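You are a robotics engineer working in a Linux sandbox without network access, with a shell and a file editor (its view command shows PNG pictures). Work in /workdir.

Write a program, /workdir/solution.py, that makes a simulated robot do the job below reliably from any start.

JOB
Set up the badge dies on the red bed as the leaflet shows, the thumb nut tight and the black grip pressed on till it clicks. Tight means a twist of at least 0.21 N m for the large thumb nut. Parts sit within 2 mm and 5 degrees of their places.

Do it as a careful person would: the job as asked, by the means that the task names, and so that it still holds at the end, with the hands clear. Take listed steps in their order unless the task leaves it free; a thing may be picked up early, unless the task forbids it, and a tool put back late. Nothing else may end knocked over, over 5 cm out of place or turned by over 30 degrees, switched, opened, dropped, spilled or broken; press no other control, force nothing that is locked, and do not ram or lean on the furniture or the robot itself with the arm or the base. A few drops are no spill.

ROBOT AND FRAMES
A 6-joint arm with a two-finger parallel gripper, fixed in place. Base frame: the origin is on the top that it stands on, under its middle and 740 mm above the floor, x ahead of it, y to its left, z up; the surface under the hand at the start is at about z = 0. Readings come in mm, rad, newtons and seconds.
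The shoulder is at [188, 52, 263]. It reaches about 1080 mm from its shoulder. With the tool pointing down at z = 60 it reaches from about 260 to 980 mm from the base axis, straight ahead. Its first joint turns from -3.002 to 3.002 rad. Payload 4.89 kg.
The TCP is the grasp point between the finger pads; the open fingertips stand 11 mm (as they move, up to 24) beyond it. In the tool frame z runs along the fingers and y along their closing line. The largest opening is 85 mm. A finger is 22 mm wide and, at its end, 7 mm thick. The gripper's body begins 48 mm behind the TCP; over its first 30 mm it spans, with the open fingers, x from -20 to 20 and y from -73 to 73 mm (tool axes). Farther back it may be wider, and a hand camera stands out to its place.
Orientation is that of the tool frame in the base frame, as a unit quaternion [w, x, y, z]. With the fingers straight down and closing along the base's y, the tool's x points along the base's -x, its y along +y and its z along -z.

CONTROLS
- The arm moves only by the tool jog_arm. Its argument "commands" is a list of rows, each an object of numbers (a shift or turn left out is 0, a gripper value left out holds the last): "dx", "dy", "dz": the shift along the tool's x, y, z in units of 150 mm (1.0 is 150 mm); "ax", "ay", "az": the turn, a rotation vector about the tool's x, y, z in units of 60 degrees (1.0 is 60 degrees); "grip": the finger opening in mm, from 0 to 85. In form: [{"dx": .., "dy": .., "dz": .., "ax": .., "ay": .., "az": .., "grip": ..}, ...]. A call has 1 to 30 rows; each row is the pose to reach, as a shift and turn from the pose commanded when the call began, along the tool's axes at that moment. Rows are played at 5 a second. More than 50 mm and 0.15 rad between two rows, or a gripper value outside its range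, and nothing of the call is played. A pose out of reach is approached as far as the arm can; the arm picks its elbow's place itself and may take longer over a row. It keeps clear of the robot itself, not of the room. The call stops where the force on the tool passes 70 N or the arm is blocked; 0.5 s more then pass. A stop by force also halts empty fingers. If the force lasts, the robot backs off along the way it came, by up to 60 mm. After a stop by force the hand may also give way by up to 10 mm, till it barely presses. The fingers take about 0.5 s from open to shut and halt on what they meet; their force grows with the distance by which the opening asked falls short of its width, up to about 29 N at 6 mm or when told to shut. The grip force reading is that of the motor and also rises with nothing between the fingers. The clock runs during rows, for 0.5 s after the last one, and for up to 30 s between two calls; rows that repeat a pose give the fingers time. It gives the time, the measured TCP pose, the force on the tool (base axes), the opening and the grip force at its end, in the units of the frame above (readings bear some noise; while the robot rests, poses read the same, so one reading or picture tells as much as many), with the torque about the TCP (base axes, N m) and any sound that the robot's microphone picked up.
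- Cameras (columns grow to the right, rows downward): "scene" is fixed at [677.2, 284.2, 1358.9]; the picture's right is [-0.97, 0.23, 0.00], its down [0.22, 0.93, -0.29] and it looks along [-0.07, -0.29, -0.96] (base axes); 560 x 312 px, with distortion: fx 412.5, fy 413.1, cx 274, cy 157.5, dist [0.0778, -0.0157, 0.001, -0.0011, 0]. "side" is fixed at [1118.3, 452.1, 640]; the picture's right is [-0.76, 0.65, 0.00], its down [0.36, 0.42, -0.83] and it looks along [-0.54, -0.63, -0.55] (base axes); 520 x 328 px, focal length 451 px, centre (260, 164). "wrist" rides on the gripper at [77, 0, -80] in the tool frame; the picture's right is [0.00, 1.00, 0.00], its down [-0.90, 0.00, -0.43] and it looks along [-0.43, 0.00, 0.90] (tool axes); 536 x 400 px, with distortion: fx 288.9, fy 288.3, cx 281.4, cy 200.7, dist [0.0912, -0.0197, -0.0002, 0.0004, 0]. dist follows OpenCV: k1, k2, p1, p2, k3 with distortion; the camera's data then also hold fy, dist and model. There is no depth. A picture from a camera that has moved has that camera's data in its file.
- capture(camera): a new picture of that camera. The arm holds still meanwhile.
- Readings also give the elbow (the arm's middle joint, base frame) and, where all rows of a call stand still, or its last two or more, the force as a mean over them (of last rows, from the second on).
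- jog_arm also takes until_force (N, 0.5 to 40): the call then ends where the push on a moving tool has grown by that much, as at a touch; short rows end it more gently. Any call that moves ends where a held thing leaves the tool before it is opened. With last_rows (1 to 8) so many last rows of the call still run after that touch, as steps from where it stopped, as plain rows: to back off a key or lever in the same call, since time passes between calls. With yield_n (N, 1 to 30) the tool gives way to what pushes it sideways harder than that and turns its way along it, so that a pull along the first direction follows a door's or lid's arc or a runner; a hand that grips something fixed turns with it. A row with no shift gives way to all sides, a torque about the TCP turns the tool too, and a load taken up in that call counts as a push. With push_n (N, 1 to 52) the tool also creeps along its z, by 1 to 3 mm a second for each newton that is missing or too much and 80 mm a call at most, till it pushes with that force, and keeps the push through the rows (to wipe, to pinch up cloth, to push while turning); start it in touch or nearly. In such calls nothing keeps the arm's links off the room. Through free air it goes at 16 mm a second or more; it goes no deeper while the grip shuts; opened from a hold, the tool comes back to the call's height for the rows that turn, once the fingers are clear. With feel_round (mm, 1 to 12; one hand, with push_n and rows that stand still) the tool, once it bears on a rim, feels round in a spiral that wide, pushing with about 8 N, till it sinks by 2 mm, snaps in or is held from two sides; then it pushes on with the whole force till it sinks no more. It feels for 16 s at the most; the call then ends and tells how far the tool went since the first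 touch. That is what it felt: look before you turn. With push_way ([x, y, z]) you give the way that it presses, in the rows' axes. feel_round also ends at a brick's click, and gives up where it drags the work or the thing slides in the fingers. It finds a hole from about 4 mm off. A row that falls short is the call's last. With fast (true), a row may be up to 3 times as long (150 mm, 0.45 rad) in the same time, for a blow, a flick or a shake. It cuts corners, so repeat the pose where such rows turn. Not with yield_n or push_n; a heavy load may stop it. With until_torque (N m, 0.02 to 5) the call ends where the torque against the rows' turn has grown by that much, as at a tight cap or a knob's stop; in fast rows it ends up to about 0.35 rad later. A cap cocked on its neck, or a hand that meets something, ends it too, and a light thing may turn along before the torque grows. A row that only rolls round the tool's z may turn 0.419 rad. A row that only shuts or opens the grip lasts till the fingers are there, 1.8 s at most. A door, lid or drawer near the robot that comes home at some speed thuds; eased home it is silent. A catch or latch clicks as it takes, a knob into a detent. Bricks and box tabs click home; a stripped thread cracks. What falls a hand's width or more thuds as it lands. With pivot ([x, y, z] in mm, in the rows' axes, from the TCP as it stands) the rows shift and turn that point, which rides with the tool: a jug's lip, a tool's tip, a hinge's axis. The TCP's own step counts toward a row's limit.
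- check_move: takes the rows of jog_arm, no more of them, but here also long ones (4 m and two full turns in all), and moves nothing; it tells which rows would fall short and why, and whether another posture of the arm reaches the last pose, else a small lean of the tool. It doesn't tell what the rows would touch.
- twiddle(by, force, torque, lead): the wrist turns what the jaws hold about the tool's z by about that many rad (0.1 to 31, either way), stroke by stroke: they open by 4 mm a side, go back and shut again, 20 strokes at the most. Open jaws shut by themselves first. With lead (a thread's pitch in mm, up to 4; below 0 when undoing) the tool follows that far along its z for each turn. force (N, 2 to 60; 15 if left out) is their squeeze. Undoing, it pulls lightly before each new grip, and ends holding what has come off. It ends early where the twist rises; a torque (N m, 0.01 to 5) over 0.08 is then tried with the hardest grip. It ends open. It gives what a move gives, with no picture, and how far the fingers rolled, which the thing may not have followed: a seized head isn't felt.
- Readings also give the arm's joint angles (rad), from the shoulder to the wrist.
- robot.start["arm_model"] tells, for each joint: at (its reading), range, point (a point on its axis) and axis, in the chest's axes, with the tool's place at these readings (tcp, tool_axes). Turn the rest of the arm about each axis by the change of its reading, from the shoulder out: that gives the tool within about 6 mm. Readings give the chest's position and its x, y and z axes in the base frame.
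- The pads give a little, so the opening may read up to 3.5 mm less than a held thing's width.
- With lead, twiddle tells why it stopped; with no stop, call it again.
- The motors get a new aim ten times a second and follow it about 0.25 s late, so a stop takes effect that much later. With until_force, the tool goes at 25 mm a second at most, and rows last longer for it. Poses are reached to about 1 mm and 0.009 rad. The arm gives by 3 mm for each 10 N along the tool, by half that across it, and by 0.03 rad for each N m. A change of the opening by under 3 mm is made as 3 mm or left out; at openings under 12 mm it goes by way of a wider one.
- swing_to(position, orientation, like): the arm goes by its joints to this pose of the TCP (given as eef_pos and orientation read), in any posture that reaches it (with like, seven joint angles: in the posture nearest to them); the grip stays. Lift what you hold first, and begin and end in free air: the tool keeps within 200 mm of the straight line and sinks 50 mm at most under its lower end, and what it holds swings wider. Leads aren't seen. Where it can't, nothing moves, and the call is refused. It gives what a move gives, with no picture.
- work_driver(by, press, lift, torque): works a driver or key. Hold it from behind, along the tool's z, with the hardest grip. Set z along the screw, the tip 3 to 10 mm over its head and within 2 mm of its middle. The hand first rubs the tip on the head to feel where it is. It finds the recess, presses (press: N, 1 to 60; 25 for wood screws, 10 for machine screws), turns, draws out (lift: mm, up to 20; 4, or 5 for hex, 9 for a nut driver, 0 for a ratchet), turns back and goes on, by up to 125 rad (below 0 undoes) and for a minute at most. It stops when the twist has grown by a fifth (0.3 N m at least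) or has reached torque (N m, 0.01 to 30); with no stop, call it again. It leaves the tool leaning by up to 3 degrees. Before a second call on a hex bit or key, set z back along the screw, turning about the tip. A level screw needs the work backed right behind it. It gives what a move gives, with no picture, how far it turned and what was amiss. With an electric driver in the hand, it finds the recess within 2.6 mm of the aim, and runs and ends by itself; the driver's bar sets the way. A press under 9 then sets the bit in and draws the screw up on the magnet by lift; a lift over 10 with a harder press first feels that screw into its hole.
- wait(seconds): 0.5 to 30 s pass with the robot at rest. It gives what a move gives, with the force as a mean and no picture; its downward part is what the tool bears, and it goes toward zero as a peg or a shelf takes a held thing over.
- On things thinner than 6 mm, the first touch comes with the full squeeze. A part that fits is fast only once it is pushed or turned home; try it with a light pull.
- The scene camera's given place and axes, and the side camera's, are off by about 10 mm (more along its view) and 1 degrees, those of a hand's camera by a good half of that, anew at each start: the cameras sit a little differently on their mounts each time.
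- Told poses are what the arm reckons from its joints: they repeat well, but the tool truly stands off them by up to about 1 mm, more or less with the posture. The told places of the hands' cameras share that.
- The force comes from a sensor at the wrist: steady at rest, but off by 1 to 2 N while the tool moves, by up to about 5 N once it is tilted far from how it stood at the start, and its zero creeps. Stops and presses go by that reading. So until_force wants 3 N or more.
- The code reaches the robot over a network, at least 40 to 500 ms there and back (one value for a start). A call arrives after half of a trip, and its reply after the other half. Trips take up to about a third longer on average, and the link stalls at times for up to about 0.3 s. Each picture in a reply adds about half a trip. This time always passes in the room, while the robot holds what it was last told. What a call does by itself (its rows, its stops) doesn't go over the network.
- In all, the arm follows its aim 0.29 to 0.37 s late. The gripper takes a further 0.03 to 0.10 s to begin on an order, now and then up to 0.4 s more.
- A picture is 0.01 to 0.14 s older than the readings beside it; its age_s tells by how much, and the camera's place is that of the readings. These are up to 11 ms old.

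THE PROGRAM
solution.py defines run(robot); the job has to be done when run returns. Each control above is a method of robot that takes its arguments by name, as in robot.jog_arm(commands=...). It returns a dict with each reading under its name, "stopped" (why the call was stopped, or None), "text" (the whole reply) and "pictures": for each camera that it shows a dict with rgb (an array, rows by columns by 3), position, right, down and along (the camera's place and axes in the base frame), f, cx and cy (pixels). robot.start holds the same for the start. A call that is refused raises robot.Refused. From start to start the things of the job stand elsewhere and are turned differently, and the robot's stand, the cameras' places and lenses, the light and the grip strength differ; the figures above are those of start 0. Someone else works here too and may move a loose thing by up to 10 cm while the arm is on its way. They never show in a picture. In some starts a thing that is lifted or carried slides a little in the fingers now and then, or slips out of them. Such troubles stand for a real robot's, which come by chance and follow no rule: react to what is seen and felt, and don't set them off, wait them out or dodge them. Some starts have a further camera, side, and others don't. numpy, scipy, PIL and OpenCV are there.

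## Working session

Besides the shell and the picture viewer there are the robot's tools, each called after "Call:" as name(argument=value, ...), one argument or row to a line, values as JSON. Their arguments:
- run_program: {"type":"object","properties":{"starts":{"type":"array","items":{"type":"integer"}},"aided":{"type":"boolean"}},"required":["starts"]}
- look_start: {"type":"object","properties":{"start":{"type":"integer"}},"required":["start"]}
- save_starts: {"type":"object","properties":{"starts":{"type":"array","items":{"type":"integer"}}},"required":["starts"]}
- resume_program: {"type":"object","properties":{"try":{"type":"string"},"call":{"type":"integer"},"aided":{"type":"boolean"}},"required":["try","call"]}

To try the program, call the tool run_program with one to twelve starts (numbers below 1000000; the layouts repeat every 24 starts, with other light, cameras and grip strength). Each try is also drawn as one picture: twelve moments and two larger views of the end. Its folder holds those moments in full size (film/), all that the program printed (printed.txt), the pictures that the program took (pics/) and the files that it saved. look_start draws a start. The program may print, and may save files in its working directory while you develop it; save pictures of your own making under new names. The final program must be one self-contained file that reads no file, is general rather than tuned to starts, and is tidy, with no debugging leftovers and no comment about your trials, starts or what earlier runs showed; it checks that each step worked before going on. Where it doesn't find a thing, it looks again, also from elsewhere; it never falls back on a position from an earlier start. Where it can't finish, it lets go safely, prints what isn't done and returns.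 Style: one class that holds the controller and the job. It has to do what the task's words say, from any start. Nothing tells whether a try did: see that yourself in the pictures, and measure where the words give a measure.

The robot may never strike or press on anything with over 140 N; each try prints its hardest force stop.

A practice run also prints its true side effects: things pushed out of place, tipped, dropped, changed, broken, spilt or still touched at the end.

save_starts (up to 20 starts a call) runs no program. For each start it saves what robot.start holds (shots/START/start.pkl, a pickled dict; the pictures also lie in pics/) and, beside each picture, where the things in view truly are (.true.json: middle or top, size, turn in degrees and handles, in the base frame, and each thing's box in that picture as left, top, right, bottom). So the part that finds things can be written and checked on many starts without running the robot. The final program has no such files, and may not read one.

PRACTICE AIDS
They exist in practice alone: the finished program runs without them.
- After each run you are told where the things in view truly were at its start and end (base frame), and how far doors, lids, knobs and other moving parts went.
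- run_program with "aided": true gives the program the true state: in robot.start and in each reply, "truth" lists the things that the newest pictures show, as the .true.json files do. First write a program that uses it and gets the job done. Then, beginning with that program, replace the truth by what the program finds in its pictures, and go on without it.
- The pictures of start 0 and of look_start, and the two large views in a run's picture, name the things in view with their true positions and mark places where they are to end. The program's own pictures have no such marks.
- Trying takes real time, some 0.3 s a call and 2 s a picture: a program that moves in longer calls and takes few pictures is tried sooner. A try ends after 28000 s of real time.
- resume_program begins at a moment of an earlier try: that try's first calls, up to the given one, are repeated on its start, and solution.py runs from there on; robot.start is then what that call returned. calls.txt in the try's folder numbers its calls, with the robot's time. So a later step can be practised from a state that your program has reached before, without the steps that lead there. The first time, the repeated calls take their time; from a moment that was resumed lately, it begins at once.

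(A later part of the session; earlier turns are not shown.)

Call:
run_program(
  starts=[2020,2021,2022,2023,2024,2025,2026,2027,2028,2029,2030,2031],
)

```text
start 2020: the program ran to its end; ended at 466 s after 212 calls; force stops 0; side effects: none; picture: runs/042_start2020/film.png
truly, at the start (base frame, mm): die plate middle [483.0, -293.0, 12.0], turned 156.0 degrees; nylon collar middle [754.0, -99.0, 6.0], turned 83.0 degrees; flat die middle [307.0, -296.0, 13.0], turned 78.0 degrees; blue die ring middle [959.0, -245.0, 8.0], turned -154.0 degrees; cupped die middle [790.0, -193.0, 13.0], turned 84.0 degrees; green die ring middle [488.0, -28.0, 8.0], turned 43.0 degrees; large thumb nut middle [893.0, -120.0, 8.0], turned 27.0 degrees; plate grip middle [200.0, -270.0, 13.0], turned -58.0 degrees; leaflet middle [565.0, -483.0, 133.0], turned -175.0 degrees
truly, at the end (base frame, mm): die plate middle [547.0, -174.0, 28.0], turned -179.0 degrees; nylon collar middle [561.0, -174.0, 34.0], turned 82.0 degrees; flat die middle [625.0, -173.0, 41.0], turned 79.0 degrees; blue die ring middle [624.0, -173.0, 42.0], turned -154.0 degrees; cupped die middle [497.0, -174.0, 41.0], turned 84.0 degrees; green die ring middle [497.0, -174.0, 42.0], turned 44.0 degrees; large thumb nut middle [561.0, -174.0, 47.0], turned -16.0 degrees; plate grip middle [453.0, -175.0, 41.0], turned -28.0 degrees; leaflet middle [565.0, -483.0, 133.0], turned -175.0 degrees

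start 2021: the program ran to its end; ended at 445 s after 191 calls; force stops 0; side effects: none; picture: runs/042_start2021/film.png
truly, at the start (base frame, mm): die plate middle [624.0, -15.0, 12.0], turned -12.0 degrees; nylon collar middle [353.0, -137.0, 6.0], turned 106.0 degrees; flat die middle [882.0, -68.0, 13.0], turned -19.0 degrees; blue die ring middle [546.0, -274.0, 8.0], turned 133.0 degrees; cupped die middle [467.0, 26.0, 13.0], turned -11.0 degrees; green die ring middle [767.0, -266.0, 8.0], turned 0.0 degrees; large thumb nut middle [388.0, -300.0, 8.0], turned -42.0 degrees; plate grip middle [809.0, 15.0, 13.0], turned -161.0 degrees; leaflet middle [684.0, 198.0, 133.0], turned 5.0 degrees
truly, at the end (base frame, mm): die plate middle [584.0, -125.0, 28.0], turned 1.0 degrees; nylon collar middle [570.0, -126.0, 33.0], turned 106.0 degrees; flat die middle [506.0, -127.0, 41.0], turned -19.0 degrees; blue die ring middle [506.0, -128.0, 42.0], turned 135.0 degrees; cupped die middle [634.0, -124.0, 41.0], turned -11.0 degrees; green die ring middle [634.0, -124.0, 42.0], turned 0.0 degrees; large thumb nut middle [570.0, -126.0, 46.0], turned -83.0 degrees; plate grip middle [678.0, -123.0, 41.0], turned -161.0 degrees; leaflet middle [684.0, 198.0, 133.0], turned 5.0 degrees

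start 2022: the program ran to its end; ended at 531 s after 224 calls; force stops 0; side effects: none; picture: runs/042_start2022/film.png
truly, at the start (base frame, mm): die plate middle [285.0, -721.0, 12.0], turned -99.0 degrees; nylon collar middle [18.0, -381.0, 6.0], turned -154.0 degrees; flat die middle [189.0, -829.0, 13.0], turned -88.0 degrees; blue die ring middle [366.0, -281.0, 8.0], turned 156.0 degrees; cupped die middle [273.0, -391.0, 13.0], turned -14.0 degrees; green die ring middle [106.0, -514.0, 8.0], turned 108.0 degrees; large thumb nut middle [269.0, -287.0, 8.0], turned 33.0 degrees; plate grip middle [48.0, -756.0, 13.0], turned -136.0 degrees; leaflet middle [510.0, -536.0, 133.0], turned -94.0 degrees
truly, at the end (base frame, mm): die plate middle [186.0, -582.0, 28.0], turned -93.0 degrees; nylon collar middle [187.0, -568.0, 33.0], turned -154.0 degrees; flat die middle [190.0, -505.0, 41.0], turned -87.0 degrees; blue die ring middle [190.0, -505.0, 42.0], turned 157.0 degrees; cupped die middle [184.0, -632.0, 41.0], turned -13.0 degrees; green die ring middle [184.0, -631.0, 42.0], turned 34.0 degrees; large thumb nut middle [187.0, -568.0, 46.0], turned -5.0 degrees; plate grip middle [181.0, -676.0, 41.0], turned -136.0 degrees; leaflet middle [510.0, -536.0, 133.0], turned -94.0 degrees

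start 2023: the program ran to its end; ended at 833 s after 346 calls; force stops 0; side effects: none; picture: runs/042_start2023/film.png
truly, at the start (base frame, mm): die plate middle [493.0, -336.0, 12.0], turned 167.0 degrees; nylon collar middle [671.0, -105.0, 6.0], turned 111.0 degrees; flat die middle [286.0, -392.0, 13.0], turned 131.0 degrees; blue die ring middle [781.0, -281.0, 8.0], turned -91.0 degrees; cupped die middle [847.0, -474.0, 13.0], turned -153.0 degrees; green die ring middle [247.0, -159.0, 8.0], turned -146.0 degrees; large thumb nut middle [660.0, -350.0, 8.0], turned 106.0 degrees; plate grip middle [485.0, -70.0, 13.0], turned 46.0 degrees; leaflet middle [577.0, -545.0, 133.0], turned -178.0 degrees
truly, at the end (base frame, mm): die plate middle [516.0, -213.0, 28.0], turned -178.0 degrees; nylon collar middle [531.0, -213.0, 33.0], turned 108.0 degrees; flat die middle [594.0, -211.0, 41.0], turned 129.0 degrees; blue die ring middle [594.0, -211.0, 42.0], turned -91.0 degrees; cupped die middle [466.0, -215.0, 41.0], turned -149.0 degrees; green die ring middle [466.0, -215.0, 42.0], turned -133.0 degrees; large thumb nut middle [530.0, -214.0, 46.0], turned 6.0 degrees; plate grip middle [422.0, -216.0, 41.0], turned 46.0 degrees; leaflet middle [577.0, -545.0, 133.0], turned -178.0 degrees

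start 2024: the program ran to its end; ended at 551 s after 239 calls; force stops 0; side effects: none; picture: runs/042_start2024/film.png
truly, at the start (base frame, mm): die plate middle [439.0, -81.0, 12.0], turned -160.0 degrees; nylon collar middle [642.0, -246.0, 6.0], turned 64.0 degrees; flat die middle [296.0, -195.0, 13.0], turned 136.0 degrees; blue die ring middle [779.0, -20.0, 8.0], turned 89.0 degrees; cupped die middle [688.0, -178.0, 13.0], turned 124.0 degrees; green die ring middle [380.0, -275.0, 8.0], turned -114.0 degrees; large thumb nut middle [560.0, -253.0, 8.0], turned -6.0 degrees; plate grip middle [476.0, -291.0, 13.0], turned 115.0 degrees; leaflet middle [600.0, -484.0, 133.0], turned -173.0 degrees
truly, at the end (base frame, mm): die plate middle [507.0, -181.0, 28.0], turned -173.0 degrees; nylon collar middle [522.0, -180.0, 34.0], turned 80.0 degrees; flat die middle [584.0, -172.0, 41.0], turned 106.0 degrees; blue die ring middle [584.0, -173.0, 42.0], turned 86.0 degrees; cupped die middle [457.0, -187.0, 41.0], turned 149.0 degrees; green die ring middle [457.0, -188.0, 42.0], turned -114.0 degrees; large thumb nut middle [522.0, -180.0, 47.0], turned 29.0 degrees; plate grip middle [414.0, -193.0, 41.0], turned 115.0 degrees; leaflet middle [600.0, -484.0, 133.0], turned -173.0 degrees

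start 2025: the program ran to its end; ended at 666 s after 273 calls; force stops 0; side effects: none; picture: runs/042_start2025/film.png
truly, at the start (base frame, mm): die plate middle [646.0, -271.0, 12.0], turned -151.0 degrees; nylon collar middle [894.0, -176.0, 6.0], turned -68.0 degrees; flat die middle [323.0, -190.0, 13.0], turned 172.0 degrees; blue die ring middle [765.0, -143.0, 8.0], turned -97.0 degrees; cupped die middle [898.0, -292.0, 13.0], turned -24.0 degrees; green die ring middle [447.0, -298.0, 8.0], turned -61.0 degrees; large thumb nut middle [1019.0, -45.0, 8.0], turned 10.0 degrees; plate grip middle [345.0, -33.0, 13.0], turned 145.0 degrees
truly, at the end (base frame, mm): die plate middle [576.0, -154.0, 28.0], turned -175.0 degrees; nylon collar middle [590.0, -153.0, 34.0], turned -68.0 degrees; flat die middle [654.0, -147.0, 41.0], turned 173.0 degrees; blue die ring middle [654.0, -148.0, 42.0], turned -97.0 degrees; cupped die middle [527.0, -159.0, 41.0], turned -9.0 degrees; green die ring middle [527.0, -159.0, 42.0], turned -70.0 degrees; large thumb nut middle [590.0, -153.0, 47.0], turned -29.0 degrees; plate grip middle [483.0, -163.0, 41.0], turned 145.0 degrees; leaflet middle [643.0, -455.0, 133.0], turned -174.0 degrees

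start 2026: the program ran to its end; ended at 581 s after 259 calls; force stops 0; side effects: none; picture: runs/042_start2026/film.png
truly, at the start (base frame, mm): die plate middle [639.0, -138.0, 12.0], turned 157.0 degrees; nylon collar middle [688.0, -347.0, 6.0], turned -163.0 degrees; flat die middle [187.0, -428.0, 13.0], turned 120.0 degrees; blue die ring middle [903.0, -224.0, 8.0], turned -3.0 degrees; cupped die middle [935.0, -385.0, 13.0], turned -136.0 degrees; green die ring middle [414.0, -353.0, 8.0], turned 104.0 degrees; large thumb nut middle [799.0, -311.0, 8.0], turned -164.0 degrees; plate grip middle [331.0, -374.0, 13.0], turned 130.0 degrees
truly, at the end (base frame, mm): die plate middle [546.0, -283.0, 28.0], turned 177.0 degrees; nylon collar middle [560.0, -284.0, 33.0], turned -163.0 degrees; flat die middle [623.0, -288.0, 41.0], turned 120.0 degrees; blue die ring middle [623.0, -289.0, 42.0], turned -3.0 degrees; cupped die middle [496.0, -281.0, 41.0], turned -138.0 degrees; green die ring middle [496.0, -281.0, 42.0], turned 89.0 degrees; large thumb nut middle [560.0, -284.0, 46.0], turned 153.0 degrees; plate grip middle [452.0, -278.0, 41.0], turned 130.0 degrees; leaflet middle [627.0, -561.0, 133.0], turned 179.0 degrees

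start 2027: the program ran to its end; ended at 470 s after 209 calls; force stops 0; side effects: none; picture: runs/042_start2027/film.png
truly, at the start (base frame, mm): die plate middle [360.0, -115.0, 12.0], turned 38.0 degrees; nylon collar middle [581.0, -107.0, 6.0], turned 130.0 degrees; flat die middle [252.0, -267.0, 13.0], turned 21.0 degrees; blue die ring middle [738.0, -319.0, 8.0], turned -96.0 degrees; cupped die middle [762.0, -156.0, 13.0], turned -169.0 degrees; green die ring middle [640.0, -350.0, 8.0], turned -143.0 degrees; large thumb nut middle [930.0, -255.0, 8.0], turned 145.0 degrees; plate grip middle [302.0, -331.0, 13.0], turned 32.0 degrees; bead tube middle [-2.0, -440.0, 37.0], turned 162.0 degrees; paint bottle middle [-30.0, -560.0, 47.0], turned -155.0 degrees; leaflet middle [539.0, -514.0, 133.0], turned 178.0 degrees
truly, at the end (base frame, mm): die plate middle [553.0, -208.0, 28.0], turned 179.0 degrees; nylon collar middle [567.0, -209.0, 33.0], turned 130.0 degrees; flat die middle [630.0, -210.0, 41.0], turned 6.0 degrees; blue die ring middle [630.0, -210.0, 42.0], turned -96.0 degrees; cupped die middle [502.0, -207.0, 41.0], turned -170.0 degrees; green die ring middle [502.0, -208.0, 42.0], turned -143.0 degrees; large thumb nut middle [567.0, -209.0, 46.0], turned 101.0 degrees; plate grip middle [459.0, -207.0, 41.0], turned 32.0 degrees; leaflet middle [539.0, -514.0, 133.0], turned 178.0 degrees

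start 2028: the program ran to its end; ended at 4 s after 3 calls; force stops 0; side effects: none; picture: runs/042_start2028/film.png
truly, at the start (base frame, mm): die plate middle [792.0, -206.0, 12.0], turned 4.0 degrees; nylon collar middle [538.0, -9.0, 6.0], turned 124.0 degrees; flat die middle [306.0, -248.0, 13.0], turned -122.0 degrees; blue die ring middle [733.0, -13.0, 8.0], turned 166.0 degrees; cupped die middle [926.0, -5.0, 13.0], turned -53.0 degrees; green die ring middle [394.0, -90.0, 8.0], turned 130.0 degrees; large thumb nut middle [477.0, 9.0, 8.0], turned -23.0 degrees; plate grip middle [312.0, -57.0, 13.0], turned -47.0 degrees; leaflet middle [560.0, -410.0, 133.0], turned -173.0 degrees
truly, at the end (base frame, mm): die plate middle [792.0, -206.0, 12.0], turned 4.0 degrees; nylon collar middle [538.0, -9.0, 6.0], turned 124.0 degrees; flat die middle [306.0, -248.0, 13.0], turned -122.0 degrees; blue die ring middle [733.0, -13.0, 8.0], turned 166.0 degrees; cupped die middle [926.0, -5.0, 13.0], turned -53.0 degrees; green die ring middle [394.0, -90.0, 8.0], turned 130.0 degrees; large thumb nut middle [477.0, 9.0, 8.0], turned -23.0 degrees; plate grip middle [312.0, -57.0, 13.0], turned -47.0 degrees; leaflet middle [560.0, -410.0, 133.0], turned -173.0 degrees
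Stopped: there is no clear way for the arm. Not done: plate, nylon collar, thumb nut, flat die, cupped die, blue ring, green ring, black grip.

start 2029: the program ran to its end; ended at 507 s after 221 calls; force stops 0; side effects: none; picture: runs/042_start2029/film.png
truly, at the start (base frame, mm): die plate middle [498.0, -245.0, 12.0], turned -20.0 degrees; nylon collar middle [622.0, -35.0, 6.0], turned -19.0 degrees; flat die middle [303.0, -180.0, 13.0], turned -126.0 degrees; blue die ring middle [700.0, -240.0, 8.0], turned 2.0 degrees; cupped die middle [843.0, -102.0, 13.0], turned -173.0 degrees; green die ring middle [413.0, 13.0, 8.0], turned 26.0 degrees; large thumb nut middle [767.0, -7.0, 8.0], turned 172.0 degrees; plate grip middle [269.0, -24.0, 13.0], turned 56.0 degrees
truly, at the end (base frame, mm): die plate middle [580.0, -130.0, 28.0], turned -173.0 degrees; nylon collar middle [594.0, -128.0, 34.0], turned -19.0 degrees; flat die middle [657.0, -121.0, 41.0], turned -127.0 degrees; blue die ring middle [657.0, -122.0, 42.0], turned 2.0 degrees; cupped die middle [531.0, -135.0, 41.0], turned -173.0 degrees; green die ring middle [531.0, -135.0, 42.0], turned 25.0 degrees; large thumb nut middle [594.0, -128.0, 47.0], turned 132.0 degrees; plate grip middle [487.0, -141.0, 41.0], turned 57.0 degrees; leaflet middle [658.0, -445.0, 133.0], turned -175.0 degrees

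start 2030: the program ran to its end; ended at 543 s after 214 calls; force stops 0; side effects: none; picture: runs/042_start2030/film.png
truly, at the start (base frame, mm): die plate middle [544.0, -115.0, 12.0], turned 160.0 degrees; nylon collar middle [909.0, -373.0, 6.0], turned 176.0 degrees; flat die middle [192.0, -410.0, 13.0], turned -112.0 degrees; blue die ring middle [745.0, -327.0, 8.0], turned 149.0 degrees; cupped die middle [839.0, -358.0, 13.0], turned -26.0 degrees; green die ring middle [302.0, -337.0, 8.0], turned -16.0 degrees; large thumb nut middle [678.0, -232.0, 8.0], turned 15.0 degrees; plate grip middle [232.0, -228.0, 13.0], turned -50.0 degrees
truly, at the end (base frame, mm): die plate middle [513.0, -273.0, 28.0], turned 175.0 degrees; nylon collar middle [527.0, -275.0, 34.0], turned 176.0 degrees; flat die middle [590.0, -281.0, 41.0], turned -112.0 degrees; blue die ring middle [590.0, -281.0, 42.0], turned 149.0 degrees; cupped die middle [463.0, -269.0, 41.0], turned -26.0 degrees; green die ring middle [463.0, -269.0, 42.0], turned -18.0 degrees; large thumb nut middle [527.0, -275.0, 47.0], turned -33.0 degrees; plate grip middle [419.0, -265.0, 41.0], turned -35.0 degrees; leaflet middle [539.0, -572.0, 133.0], turned 164.0 degrees

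start 2031: the program ran to its end; ended at 649 s after 248 calls; force stops 0; side effects: none; picture: runs/042_start2031/film.png
truly, at the start (base frame, mm): die plate middle [528.0, -318.0, 12.0], turned 3.0 degrees; nylon collar middle [760.0, -215.0, 6.0], turned 133.0 degrees; flat die middle [366.0, -232.0, 13.0], turned 152.0 degrees; blue die ring middle [755.0, 52.0, 8.0], turned 117.0 degrees; cupped die middle [872.0, -165.0, 13.0], turned -70.0 degrees; green die ring middle [513.0, -15.0, 8.0], turned -154.0 degrees; large thumb nut middle [837.0, -294.0, 8.0], turned 0.0 degrees; plate grip middle [563.0, -77.0, 13.0], turned 79.0 degrees; leaflet middle [538.0, -502.0, 133.0], turned -169.0 degrees
truly, at the end (base frame, mm): die plate middle [565.0, -189.0, 28.0], turned -176.0 degrees; nylon collar middle [580.0, -188.0, 34.0], turned 106.0 degrees; flat die middle [643.0, -183.0, 41.0], turned 152.0 degrees; blue die ring middle [642.0, -183.0, 42.0], turned 61.0 degrees; cupped die middle [515.0, -194.0, 41.0], turned -74.0 degrees; green die ring middle [515.0, -194.0, 42.0], turned -159.0 degrees; large thumb nut middle [579.0, -188.0, 47.0], turned -43.0 degrees; plate grip middle [471.0, -197.0, 41.0], turned 79.0 degrees; leaflet middle [538.0, -502.0, 133.0], turned -169.0 degrees
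```

```bash
cd /workdir/dev; ls; wc -l p*.py; cat p4_motion.py
```

```text
a.png
all.py
b.png
ba.py
bak
base.py
brief.sh
build.sh
c.png
chk.py
collect.py
core.py
dbg.py
drop.py
drop2.py
drop3.py
drop4.py
e.py
ed.py
fix0.npy
geo.py
geo0.pkl
good_021.py
good_033.py
good_042.py
lay.py
lib.py
lint.py
m_scene0.png
m_scene1.png
m_side0.png
m_side1.png
m_wrist0.png
m_wrist1.png
mech.py
mont.py
p1_head.py
p2_geom.py
p3_view.py
p4_motion.py
p5_job.py
r.py
rows.sh
show.sh
t1.py
t10.py
t11.py
t12.py
t13.py
t14.py
t15.py
t16.py
t17.py
t18.py
t19.py
t2.py
t20.py
t21.py
t22.py
t23.py
t24.py
t25.py
t26.py
t27.py
t28.py
t29.py
t3.py
t30.py
t4.py
t5.py
t6.py
t7.py
t8.py
t9.py
vis.py
x1.py
x2.py
x3.py
  110 p1_head.py
  205 p2_geom.py
  491 p3_view.py
  410 p4_motion.py
  583 p5_job.py
 1799 total

class BadgeDieSetter:
    """The arm's controller and the job."""

    def __init__(self, robot):
        self.robot = robot
        self.shoulder = (np.array(robot.start["chest position"], float)
                         + robot.start["arm_model"]["point"][0])
        self.mount = np.zeros(6)  # the hand camera's offset from its told pose
        self.bed = None
        self.leaflet = None
        self.overview = []  # views of the whole table
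        self.work_yaw = 0.0  # the hand's yaw over the bed
        self.loose = {}  # by name, the poses of parts that stand on the table,
        self.fitted = {}  # of those that are in their places,
        self.fallen = {}  # and where those were last known that now have to be sought
        self.held = None  # the part in the fingers, with its poses in the tool frame
        self.moved_aside = set()
        self.blocked = []  # grasps at which the fingers met something on the way down
        self.clicked = False
        self.note(robot.start)
        self.adopt_measured_pose()

    # Readings and plain moves

    def note(self, reply):
        w, x, y, z = reply["orientation"]
        self.tool = frame(reply["eef_pos"], Rotation.from_quat([x, y, z, w]).as_matrix())
        self.gap = reply["finger_gap"]
        self.reply = reply
        self.clicked |= any(sound in str(reply.get("heard")) for sound in ("snap", "click"))
        return reply

    def adopt_measured_pose(self):
        """Takes the measured pose as the commanded one, after a call that ended on its own."""
        self.aim = frame(self.tool.place, self.tool.axes)
        yaw, bank, tilt = Rotation.from_matrix(self.tool.axes @ FINGERS_DOWN).as_euler("ZXY")
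        joints = self.reply["joint angles"]
        rough = np.pi + joints[0] - joints[-1]
        self.pose = tool_pose(self.tool.place, rough + wrapped(yaw - rough), tilt, bank)

    def rows(self, poses, grip=None):
        rows = []
        for pose in poses:
            shift = to_local(self.aim, pose.place) / 150
            turn = rotation_vector(self.aim.axes.T @ pose.axes) / np.radians(60)
            rows.append(dict(zip(("dx", "dy", "dz", "ax", "ay", "az"),
                                 map(float, np.r_[shift, turn]))))
            if grip is not None:
                rows[-1]["grip"] = float(grip)
        return rows

    def follow(self, poses, grip=None, **options):
        """Runs through tool poses; tells whether a touch that was asked for ended the move."""
        for first in range(0, len(poses), 22):
            chunk = poses[first:first + 22]
            reply = self.note(self.robot.jog_arm(commands=self.rows(chunk, grip), **options))
            goal = chunk[-1]
            miss = self.tool.place - goal.place
            if reply["stopped"] or np.linalg.norm(miss) > 10:
                self.adopt_measured_pose()
                if "as much as was asked" in (reply["stopped"] or ""):
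                    return True
                raise InterruptedError(reply["stopped"] or "the arm fell short")
            # The arm lands within a step of the commanded pose, so only the mean miss is drift.
            drift = rotation(0.3 * rotation_vector(self.tool.axes @ goal.axes.T))
            self.aim, self.pose = frame(goal.place + 0.3 * miss, drift @ goal.axes), goal
        return False

    def move(self, pose, step=30.0, grip=None, **options):
        return self.follow(in_steps(self.pose, pose, step) + [pose], grip, **options)

    def settle(self, pose, tolerance=0.55):
        """Repeats the approach to a pose till the measured one agrees with it."""
        for _ in range(4):
            slant = np.linalg.norm(rotation_vector(self.tool.axes @ pose.axes.T))
            miss = self.tool.place - pose.place
            if np.hypot(*miss[:2]) < tolerance and abs(miss[2]) < 1.0 and slant < 0.011:
                return
            self.move(pose)

    def push(self, force, **options):
        """Pushes along the fingers with a steady force, then eases off."""
        self.note(self.robot.jog_arm(commands=[{}] * 7, push_n=force, **options))
        log('   push', force, options, self.tool.place, self.reply['contact_force'], self.reply['stopped'], self.reply.get('felt'))  #D
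        self.note(self.robot.jog_arm(commands=[{}] * 7, push_n=2))
        self.adopt_measured_pose()

    def set_grip(self, gap):
        self.note(self.robot.jog_arm(commands=[{"grip": float(gap)}]))

    def squeeze(self, yielding=False):
        """Shuts the fingers in small steps, so that they meet the part gently."""
        rows = [{"grip": float(gap)} for gap in self.gap - np.arange(4, 24, 4) if gap > 12]
        if yielding:
            self.note(self.robot.jog_arm(commands=rows + [{"grip": 0.0}] * 6, yield_n=8))
        else:
            self.note(self.robot.jog_arm(commands=rows + [{"grip": 0.0}]))
        if yielding or self.reply["stopped"]:
            self.adopt_measured_pose()
            self.set_grip(0)

    # Planning

    def posture(self, pose):
        """The arm's span, its last joint's angle and spheres on its links at a tool pose."""
        wrist = pose.place - HAND * pose.axes[:, 2] - self.shoulder
        bearing = (np.arctan2(wrist[1], wrist[0])
                   - np.arcsin(min(WRIST_OFFSET / np.hypot(*wrist[:2]), 1)))
        left = turned(bearing)[:, 1]
        knuckle = wrist - WRIST_LINK * unit(np.cross(pose.axes[:, 2], left)) - WRIST_OFFSET * left
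        span = np.linalg.norm(knuckle)
        along = np.clip((span ** 2 + UPPER_ARM ** 2 - FOREARM ** 2) / (2 * span), 0, UPPER_ARM)
        elbow = (along * knuckle + np.sqrt(UPPER_ARM ** 2 - along ** 2)
                 * np.cross(knuckle, left)) / span
        centres = [elbow + (knuckle - elbow) * share for share in np.linspace(0, 1, 7)]
        centres += [knuckle + WRIST_OFFSET * left * share for share in (-0.1, 0.5, 1)] + [wrist]
        rough = np.pi + bearing - pose.yaw
        roll = rough + wrapped(np.arctan2(left @ pose.axes[:, 0], left @ pose.axes[:, 1]) - rough)
        ahead = turned(bearing)[:, 0]
        return Record(span=span * np.sign(knuckle @ ahead), roll=roll, lean=-elbow @ ahead,
                      centres=np.array(centres) + self.shoulder)

    def spheres(self, pose, gap):
        """The centres and radii of spheres on the hand and the arm, and which are on the hand."""
        hand, arm = hand_spheres(gap), self.posture(pose).centres
        radii = np.r_[hand[:, 3], ELBOW_RADIUS, np.full(len(arm) - 1, LINK_RADIUS)]
        return np.vstack([to_world(pose, hand[:, :3]), arm]), radii, radii < LINK_RADIUS

    def facing(self, place, yaw, tilt=0.0, bank=0.0):
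        """A tool pose, its yaw shifted by whole turns into the last joint's range."""
        roll = self.posture(tool_pose(place, yaw, tilt, bank)).roll
        return tool_pose(place, yaw + roll - wrapped(roll), tilt, bank)

    def room(self, pose, gap):
        """The least margin that a pose leaves to the furniture and to the arm's limits."""
        arm, longest = self.posture(pose), max(SPAN_LIMITS[1], self.posture(self.pose).span + 1)
        limit = min(arm.span - SPAN_LIMITS[0], longest - arm.span,
                    300 * (ROLL_LIMIT - abs(arm.roll)), BACK_LEAN_LIMIT - arm.lean)
        if limit < 0:
            return limit - 100
        centres, radii, on_hand = self.spheres(pose, gap)
        margins = [self.distance_to_furniture(centres) - radii]
        if self.leaflet is not None:
            margins.append((distance_to_walls(self.leaflet, centres) - radii)[on_hand])
        if self.held:
            margins.append(self.distance_to_furniture(self.held_body(pose)))
        return float(np.concatenate(margins).min())

    def distance_to_furniture(self, points):
        distances = [distance_to_block(block(frame(STAND_MIDDLE), *STAND_SIZE), points),
                     np.linalg.norm((points - POST_PLACE)[:, :2], axis=1) - POST_RADIUS]
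        if self.leaflet is not None:
            distances.append(distance_to_leaflet(self.leaflet, points))
        return np.min(distances, axis=0)

    def held_body(self, pose):
        """Points on the held part, with the tool at a pose."""
        return body_of(self.held.part, absolute(pose, self.held.seat))

    def bed_middle(self):
        return frame(to_world(self.bed, [BED_MIDDLE, 0, 0]), self.bed.axes)

    def bed_block(self):
        return block(self.bed_middle(), BED_LENGTH, BED_WIDTH, BED_TOP)

    def assembly(self):
        """A block around all that stands on the bed."""
        if self.fitted:
            return block(self.bed_middle(), PLATE_LENGTH + 6, 48, ASSEMBLY_TOP)
        return block(self.bed, 60, 30, STUD_TOP[2])

    def known_parts(self, without):
        places = {**self.fallen, **self.loose, **self.fitted}
        return [(part, places[part.name]) for part in PARTS
                if part is not without and part.name in places]

    def obstacles(self, without):
        """Blocks for the bed, its lugs, its stud and all parts but one."""
        blocks = [self.bed_block(), block(self.bed_middle(), BED_LENGTH + 44, 24, 12.0),
                  block(self.bed, 0, 0, STUD_TOP[2], 4.0)]
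        for part, pose in self.known_parts(without):
            if part is PLATE:
                blocks += [block(frame(tip), 0, 0, tip[2], 5.0) for tip in to_world(pose, PEG_TIPS)]
                blocks.append(block(pose, PLATE_LENGTH, PLATE_WIDTH, pose.place[2] + PLATE_TOP))
            else:
                blocks.append(footprint(part, pose))
        return blocks

    def clearance(self, pose, gap, obstacles):
        """How far the hand and the arm keep from low obstacles."""
        centres, radii, _ = self.spheres(pose, gap)
        distances = [distance_to_block(obstacle, centres) for obstacle in obstacles]
        over_table = np.where(radii > 20, centres[:, 2], np.inf)
        return float((np.min(distances + [over_table], axis=0) - radii).min())

    def depth_under(self, pose, gap):
        """How far the hand, or what it holds, reaches under the TCP."""
        hand = hand_spheres(gap)
        lowest = (to_world(pose, hand[:, :3])[:, 2] - hand[:, 3]).min()
        if self.held:
            lowest = min(lowest, self.held_body(pose)[:, 2].min())
        return pose.place[2] - lowest

    def least_height(self, pose, gap):
        """How high the TCP has to travel at a spot: a held part goes low, except over the bed."""
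        if self.leaflet is None:
            return LEAFLET_HEIGHT + 45
        floor = ASSEMBLY_TOP + 15
        if self.held:
            near = distance_across(self.assembly(), self.held_body(pose)).min()
            near -= 60 * np.hypot(*pose.axes[:2, 2])
            floor = np.interp(near, [16, 32], [self.assembly().top + 10, CARRY_HEIGHT])
        return floor + self.depth_under(pose, gap)

    def route(self, goal, via, floor, gap):
        """Tool poses to a goal: straight up, across at a height that clears all, straight down."""
        corners = np.array([self.pose.place] + via + [goal.place])[:, :2]
        lengths = np.r_[0, np.cumsum(np.linalg.norm(np.diff(corners, axis=0), axis=1) + 1e-6)]
        step = 16 if self.held else 36
        count = int(np.ceil(max(lengths[-1] / step, rows_to_turn(self.pose, goal), 1)))
        across = []
        for share in np.linspace(0, 1, count + 1):
            pose = between(self.pose, goal, share)
            pose.place[:2] = [np.interp(share * lengths[-1], lengths, c) for c in corners.T]
            pose.place[2] = max(pose.place[2], floor, self.least_height(pose, gap))
            across.append(pose)
        poses = [self.pose]
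        for pose in [across[0]] + across + [across[-1], goal]:
            poses += in_steps(poses[-1], pose, 25 if self.held else 44)
        return poses[1:] + [goal]

    def detours(self, goal):
        """Lists of points to go by: none, along the bed, farther out or in, round the shoulder."""
        start, detours = self.pose.place, [[]]
        if self.bed is not None:
            along = np.clip(to_local(self.bed, [start, goal.place])[:, 0], -150, 300)
            feet = [to_world(self.bed, [x, 0, 0]) for x in along]
            detours += [feet[:1], feet[1:], feet, [self.bed.place]]
        halfway = (start + goal.place) / 2
        outward = unit(level(halfway - self.shoulder))
        detours += [[halfway + distance * outward] for distance in (80, 180, -80)]
        swing = np.sign(wrapped(self.toward_base(goal.place) - self.toward_base(start)))
        return detours + [[self.shoulder + turned(swing * turn) @ (start - self.shoulder)
                           for turn in (0.1, 0.2, 0.4)]]

    def travel(self, goal, grip=None, liked=()):
        """Goes to a pose by the first route that keeps well clear, or else by the clearest."""
        gap = self.gap if grip is None else max(grip, self.gap)
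        detours = [list(liked)] + self.detours(goal)
        ends = min(self.room(self.pose, gap), self.room(goal, gap))
        best = (-np.inf, None)
        for floor, via in itertools.product((0.0, SURVEY_HEIGHT), detours):
            if floor and best[0] >= min(8, ends - 1):
                break
            poses = self.route(goal, via, floor, gap)
            room = min(self.room(pose, gap) for pose in poses)
            if room > best[0]:
                best = (room, poses)
            if room >= min(25, ends - 1):
                break
        if best[0] < min(15, ends - 1): log('   ROUTE', round(best[0]), round(ends), self.pose.place.round(), goal.place.round())  #D
        if best[0] < min(0, self.room(self.pose, gap) - 4):
            raise InterruptedError("there is no clear way for the arm")
        self.follow(best[1], grip)

    def viewpoint(self, target, height, slant, yaws):
        """The handiest pose that puts the camera at a height, or higher, seeing a point aslant."""
        for rise in (0, 50, 100, 170, 250):
            options = []
            for tilt, yaw, extra in itertools.product((0, -0.25, 0.25, 0.5), yaws, (0, 0.25, 0.5)):
                if not -0.06 < slant + extra - tilt < 0.6:
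                    continue
                back = (height + rise - target[2]) * np.tan(slant + extra)
                camera = level(target, height + rise) + back * turned(yaw)[:, 0]
                pose = self.facing(camera - tool_pose(UP, yaw, tilt).axes @ CAMERA_PLACE, yaw, tilt)
                room = self.room(pose, WIDE_OPEN)
                cost = (max(0, 35 - room) / 5 + 4 * extra + 2 * abs(tilt)
                        + 0.5 * abs(wrapped(yaw - yaws[0])) + 0.1 * abs(pose.yaw - self.pose.yaw))
                if room > 8:
                    options.append((cost, pose))
            if options:
                return min(options, key=FIRST)[1]
        raise InterruptedError("there is no clear place to look from")

    # Looking

    def look(self, camera="wrist"):
        return self.view_of(self.robot.capture(camera=camera), camera)

    def view_of(self, reply, camera):
        if camera != "wrist":
            return make_view(reply["pictures"][camera])
        view = make_view(reply["pictures"][camera], self.mount)
        view.tool = self.tool
        mask_hand(view, self.tool, self.gap)
        return view

    def look_at(self, target, height, slant, yaws):
        self.travel(self.viewpoint(target, height, slant, yaws))
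        return self.look()

    def tour(self, stations):
        """Yields a picture for each station (target, height, slant, yaws) that can be reached."""
        for station in stations:
            try:
                view = self.look_at(*station)
            except InterruptedError:
                log('   SKIPPED', __import__('sys').exc_info()[1], station[0])  #D
                continue
            view.target = station[0]
            yield view

    def high_over(self, spot, turn=0.0, height=SURVEY_HEIGHT + 80):
        """A station that looks nearly straight down on a spot."""
        return level(spot), height, 0.15, self.all_yaws(self.toward_base(spot) + turn)

    def all_yaws(self, first):
        return first + np.radians([0, 30, -30, 60, -60, 90, -90, 120, -120, 150, -150, 180])

    def toward_base(self, point):
        """The yaw that puts the camera between the robot and a point."""
        return float(np.arctan2(*(self.shoulder - point)[1::-1]))

    def spot_bed(self, views, centre, reach, cell):
        grid = grid_around(level(centre, BED_TOP), reach, cell)
        red, _ = seen_from_above(views, "red", grid)
        white, _ = seen_from_above(views, "white", grid)
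        half = np.array([BED_LENGTH, -BED_WIDTH, BED_WIDTH]) / 2
        score, pose = best_patch(red, grid, half, half + [25, -25, 25],
                                 np.radians(np.arange(0, 180, 4)),
                                 1 - 0.8 * cv2.blur(white, (int(200 / cell),) * 2))
        return frame(level(pose.place), pose.axes) if score > 0.3 else None

    def find_bed(self):
        """Finds the bed roughly, where a fixed camera shows it or else by sweeping the table."""
        rise = max(0, SURVEY_HEIGHT - self.pose.place[2])
        self.travel(shifted(self.pose, UP * rise), grip=WIDE_OPEN)
        start = self.robot.start
        views = [self.view_of(start, name) for name in start["pictures"] if name != "wrist"]
        hints = [self.spot_bed([view], self.shoulder, 1000, 6) for view in views]
        bearing = self.toward_base(self.pose.place) + np.pi
        spots = [hint.place for hint in hints if hint is not None]
        spots += [self.shoulder + 550 * turned(bearing + turn)[:, 0] for turn in (0, 0.7, -0.7)]
        for view in self.tour(map(self.high_over, spots)):
            middle = self.spot_bed([view], view.target, 350, 3)
            if middle is not None:
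                return middle
        raise RuntimeError("the red bed was not found")

    def find_leaflet(self, views, middle):
        """Finds the leaflet by its foot, where paper meets wood; tells whether it was there."""
        grid = grid_around(middle.place, 480, 3)
        paper, _ = seen_from_above(views, "white", grid)
        half, across, found = LEAFLET_WIDTH / 2, to_local(middle, grid)[..., 1], []
        for side, turn in ((1, 0), (-1, np.pi)):
            angles = heading(middle) + turn + np.radians(np.arange(-30, 31, 1.5))
            found.append(best_patch(paper, grid, (half, 0, 15), (half + 60, -15, 15), angles,
                                    side * across > 70))
        score, foot = max(found, key=FIRST)
        if score > 0.3:
            self.leaflet = frame(level(to_world(foot, [0, -5, 0])), foot.axes)
        return score > 0.3

    def survey(self, middle):
        """Pictures of the table along the bed, from high up, till they show the leaflet."""
        spots = [to_world(middle, [along, 0, 0]) for along in (-290, 0, 290)]
        spots.sort(key=lambda spot: apart(spot, self.shoulder))
        views = []
        for turn in (0, 1.2, -1.2):
            views += self.tour(self.high_over(spot, turn) for spot in spots)
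            if views and self.find_leaflet(views, middle):
                return views
        raise RuntimeError("the leaflet, which the arm has to keep clear of, was not found")

    def calibrate(self, middle):
        """Circles the bed to find its exact pose and how the hand camera sits on its mount."""
        views, home = [], self.toward_base(middle.place)
        home += wrapped(2 * (heading(middle) - home)) / 2
        rounds = ([(-2.3, 160, 0.3), (-1.2, 240, 0.4), (0, 160, 0.45), (1.2, 160, 0.25),
                   (2.3, 230, 0.3)], [(1.7, 200, 0.3), (0.6, 230, 0.2), (-0.6, 170, 0.3)])
        for stations in rounds:
            views += self.tour((level(middle.place, BED_TOP), height + BED_TOP, slant,
                                home + turn + np.array([0, 0.25, -0.25, 0.5, -0.5]))
                               for turn, height, slant in stations)
            fitted, self.mount, agreeing = fit_bed_and_mount(views, middle)
            if agreeing > 35:
                break
        else:
            raise RuntimeError("the bed's outline could not be measured")
        ends = [fitted.axes, fitted.axes @ turned(np.pi)]
        beds = [frame(fitted.place - BED_MIDDLE * axes[:, 0], axes) for axes in ends]
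        tips = np.array([[STUD_TOP, PIN_TOP]])
        self.bed = min(beds, key=lambda bed: sum(
            sample(view.tones[..., 0], project(view, to_world(bed, tips))).sum() for view in views))
        return views

    def get_bearings(self):
        """Finds the bed, the leaflet and the parts, and calibrates the hand camera."""
        middle = self.find_bed()
        overview = self.survey(middle)
        close = self.calibrate(middle)
        for view in overview:
            remount(view, self.mount)
        self.find_leaflet(overview + close, middle)
        self.take_stock(overview)
        self.overview = overview + close
        along = [self.facing(level(self.bed.place, 80), heading(self.bed) + turn)
                 for turn in (0, np.pi)]
        self.work_yaw = min(along, key=lambda pose: abs(self.posture(pose).roll)).yaw
```

Call:
save_starts(
  starts=[2028,2052,2076,2100,2124,2148,2172,2196],
)

```text
shots/2028: start.pkl, pics/000_scene.true.json, pics/000_wrist.true.json, pics/000_side.true.json
shots/2052: start.pkl, pics/000_scene.true.json, pics/000_wrist.true.json, pics/000_side.true.json
shots/2076: start.pkl, pics/000_scene.true.json, pics/000_wrist.true.json, pics/000_side.true.json
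shots/2100: start.pkl, pics/000_scene.true.json, pics/000_wrist.true.json, pics/000_side.true.json
shots/2124: start.pkl, pics/000_scene.true.json, pics/000_wrist.true.json, pics/000_side.true.json
shots/2148: start.pkl, pics/000_scene.true.json, pics/000_wrist.true.json, pics/000_side.true.json
shots/2172: start.pkl, pics/000_scene.true.json, pics/000_wrist.true.json, pics/000_side.true.json
shots/2196: start.pkl, pics/000_scene.true.json, pics/000_wrist.true.json, pics/000_side.true.json
```

```bash
cd /workdir/dev; cat p1_head.py; cat build.sh; cat t10.py | head -50; ls ../shots | wc -l; ls ../ ; ls ../runs 2>/dev/null | tail -5
```

```text
"""Sets up the badge dies on the red bed, step by step as the leaflet shows.

Lengths are in mm and angles in rad. The hand camera is calibrated on the bed's outline; each part
is found by its colour and outline, measured again in the fingers, fitted by feel and then checked.
"""
import itertools
from contextlib import suppress
from operator import itemgetter
from types import SimpleNamespace as Record

import cv2
import numpy as np
from scipy.optimize import least_squares
from scipy.spatial.transform import Rotation

UP = np.array([0.0, 0.0, 1.0])
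FINGERS_DOWN = np.diag([1.0, -1.0, -1.0])
FIRST = itemgetter(0)

# The arm: link lengths, and the sideways offset of the wrist from the first joint.
UPPER_ARM, FOREARM, WRIST_LINK, HAND, WRIST_OFFSET = 425.0, 392.0, 100.0, 242.0, 134.0
ELBOW_RADIUS, LINK_RADIUS = 70.0, 50.0
SPAN_LIMITS = (175.0, 800.0)
ROLL_LIMIT = 2.95
TURN_PER_ROW = 0.135
CAMERA_PLACE = np.array([77.0, 0.0, -80.0])
SURVEY_HEIGHT = 325.0
BACK_LEAN_LIMIT = 100.0
EMPTY, WIDE_OPEN = 6.0, 85.0  # openings of the fingers

# The robot's stand: the middle and size of its foot, and the place and radius of its post.
STAND_MIDDLE, STAND_SIZE = (25.0, -38.0, 0.0), (300.0, 355.0, 105.0)
POST_PLACE, POST_RADIUS = (-70.0, -175.0, 0.0), 30.0

# The bed. Its frame has the origin under the stud and x toward the grip's end.
BED_LENGTH, BED_WIDTH, BED_TOP, BED_FILLET, BED_MIDDLE = 224.0, 83.6, 16.0, 2.0, 12.2
STUD_TOP = np.array([0.0, 0.0, 45.5])
PIN_TOP = np.array([27.0, 12.0, 25.5])
ASSEMBLY_TOP = 55.0

# The leaflet: its width, how far back its top edge leans, its height and the depth of its stand.
LEAFLET_WIDTH, LEAFLET_LEAN, LEAFLET_HEIGHT, LEAFLET_DEPTH = 424.0, 134.0, 265.0, 195.0

# The plate, in its own frame: the origin under its middle, x toward the grip's end.
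PLATE_LENGTH, PLATE_WIDTH, PLATE_TOP = 212.0, 46.0, 12.0
PLATE_HOLES = [(-14.0, 0.0, 4.3), (13.0, 12.0, 3.37)]
PEG_TIPS = [(-78.0, 0.0, 24.0), (50.0, 0.0, 24.0), (94.0, 0.0, 24.0)]

# The parts. Their shapes are given as circles (radius, height).
#   width: the opening that holds it             hang: how far its foot is under the TCP when held
#   station: its place along the plate           seat: its foot's height when it is home
#   entry: its foot's height where it first meets its stud, peg or die
#   face: a flat patch of its colour (inner radius, outer radius, height)
#   body: its convex pieces                      hull: what makes up its outline
#   rims, under: its edges as seen from above and from below
PLATE = Record(name="plate", colour="grey", radius=23.0, height=24.0, width=46.1, hang=25.0,
               station=0.0, seat=16.0, entry=45.5, bore=0.0, reversible=False)
COLLAR = Record(name="nylon collar", colour="white", radius=11.0, height=11.0, width=21.7,
                hang=26.5, station=-14.0, seat=28.0, entry=45.5, face=(5.5, 10.5, 11.0), bore=4.4,
                reversible=True, body=[[(11.0, 0.0), (11.0, 11.0)]],
                rims=[(10.9, 11.0), (4.55, 11.0)], under=[(10.9, 0.0), (4.55, 0.0)],
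                hull=[(10.9, 0.0), (10.9, 11.0)])
NUT = Record(name="thumb nut", colour="gold", radius=15.0, height=15.0, width=29.4, hang=27.0,
             station=-14.0, seat=39.0, entry=45.5, face=(5.0, 14.0, 15.0), bore=4.2,
             reversible=False, body=[[(9.0, 0.0), (9.0, 3.0)], [(14.75, 3.0), (14.75, 15.0)]],
             rims=[(14.75, 15.0), (4.2, 15.0)], under=[(14.75, 3.0), (9.0, 0.0), (4.2, 0.0)],
             hull=[])
DIE = dict(radius=23.0, height=26.0, width=34.6, hang=36.0, seat=28.0, entry=40.0,
           face=(0.0, 21.0, 9.0), bore=0.0, reversible=False,
           body=[[(23.0, 0.0), (23.0, 6.0)], [(17.4, 6.0), (17.4, 24.0), (16.0, 26.0)]],
           rims=[(16.0, 26.0)], under=[(23.0, 0.0), (5.2, 0.0)])
FLAT_DIE = Record(name="flat die", colour="grey", station=-78.0,
                  hull=[(23.1, 5.8), (16.0, 26.0)], **DIE)
CUPPED_DIE = Record(name="cupped die", colour="gold", station=50.0,
                    hull=[(23.4, 2.7), (16.0, 26.0)], **DIE)
RING = dict(radius=24.0, height=16.0, width=47.5, hang=25.0, seat=34.0, entry=54.0,
            face=(18.5, 23.5, 16.0), bore=18.2, reversible=True,
            body=[[(23.8, 0.0), (23.8, 16.0)]], rims=[(23.6, 16.0), (18.2, 16.0)],
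            under=[(23.6, 0.0), (18.2, 0.0)], hull=[])
BLUE_RING = Record(name="blue ring", colour="blue", station=-78.0, **RING)
GREEN_RING = Record(name="green ring", colour="green", station=50.0, **RING)
GRIP = Record(name="black grip", colour="black", radius=11.0, height=26.0, width=21.8, hang=31.0,
              station=94.0, seat=28.0, entry=40.0, face=(0.0, 10.5, 13.0), bore=0.0,
              reversible=False, body=[[(10.7, 0.0), (9.6, 22.5), (6.5, 25.0), (2.0, 26.0)]],
              rims=[], under=[], hull=[(10.5, 1.0), (9.3, 23.4)])

# The leaflet's order of steps.
PARTS = [PLATE, COLLAR, NUT, FLAT_DIE, CUPPED_DIE, BLUE_RING, GREEN_RING, GRIP]

# For each colour, those that can pass for it in glare or shadow.
LOOKALIKES = {"gold": ["gold"], "grey": ["grey", "white", "blue"], "white": ["grey"],
              "black": ["grey", "blue", "green"], "blue": [], "green": []}

# How far a fit may move a part: shifts along and turns about the part's own axes.
SLIDE = (5, 5, 0, 0, 0, 0.05)
SLIDE_AND_RISE = (5, 5, 3, 0, 0, 0.05)
ANY_WAY = (5, 5, 5, 0.2, 0.2, 0.05)

# Where parts are sought: how far along and across from the bed, and how far from the shoulder.
WORK_AREA, REACH = (560.0, 380.0), 1000.0

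TILT_LIMITS, BANK_LIMITS = (-1.0, 0.625), (-0.6, 0.6)
GRASP_TILTS = (0, -0.15, 0.15, -0.3, 0.3, -0.45, 0.45, -0.6, 0.6)
RESCUE_BITES = ((9, 14), (6, 14), (6, 8), (3, 8))  # depth past the middle, spare opening
AWKWARD, UNSAFE = 20.0, 70.0  # costs of a grasp
HOVER = 32.0
CARRY_HEIGHT = 36.0
NUT_TORQUE, NUT_PITCH = 0.3, 1.25  # N m; mm a turn
ATTEMPTS = 14

#!/bin/bash
cd /workdir/dev
cat p1_head.py p2_geom.py p3_view.py p4_motion.py p5_job.py > all.py
grep -v '#D$' all.py > core.py
if [ "$1" = final ]; then cp core.py ../solution.py; else cat all.py dbg.py $1 > ../solution.py; fi
python3 -c "import ast;ast.parse(open('/workdir/solution.py').read())"
from lib import *
import core as C
np.set_printoptions(precision=2,suppress=True,linewidth=170)
class R: pass
def job_from(d,D=None):
    j=C.BadgeDieSetter.__new__(C.BadgeDieSetter); j.__dict__.update({k:v for k,v in d.items() if k not in('camera','chain','tag','call')}); 
    if j.held: j.held.part=[p for p in C.PARTS if p.name==j.held.part.name][0]
    return j
def view_from(d):
    j=job_from(d); return j,j.view_of(d['reply'],d['camera'])
if __name__=='__main__':
    D=loadrun('018_start13'); G=[d for d in D if d['tag']=='black grip']
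    ims=[]
    for d in [G[0],G[1],G[2]]+G[-19:-16]:
        j,v=view_from(d); v=j.without_furniture(v); print(d['call'],d['chain'][:6],d['tool'].place, round(d['pose'].tilt,2))
        ims.append(v.rgb*(0.5+0.5*v.clear[...,None])*1.3)
    montage(ims,3,'a.png',0.85)
95
dev
pics
runs
shots
solution.py
start0
042_start2027
042_start2028
042_start2029
042_start2030
042_start2031
```

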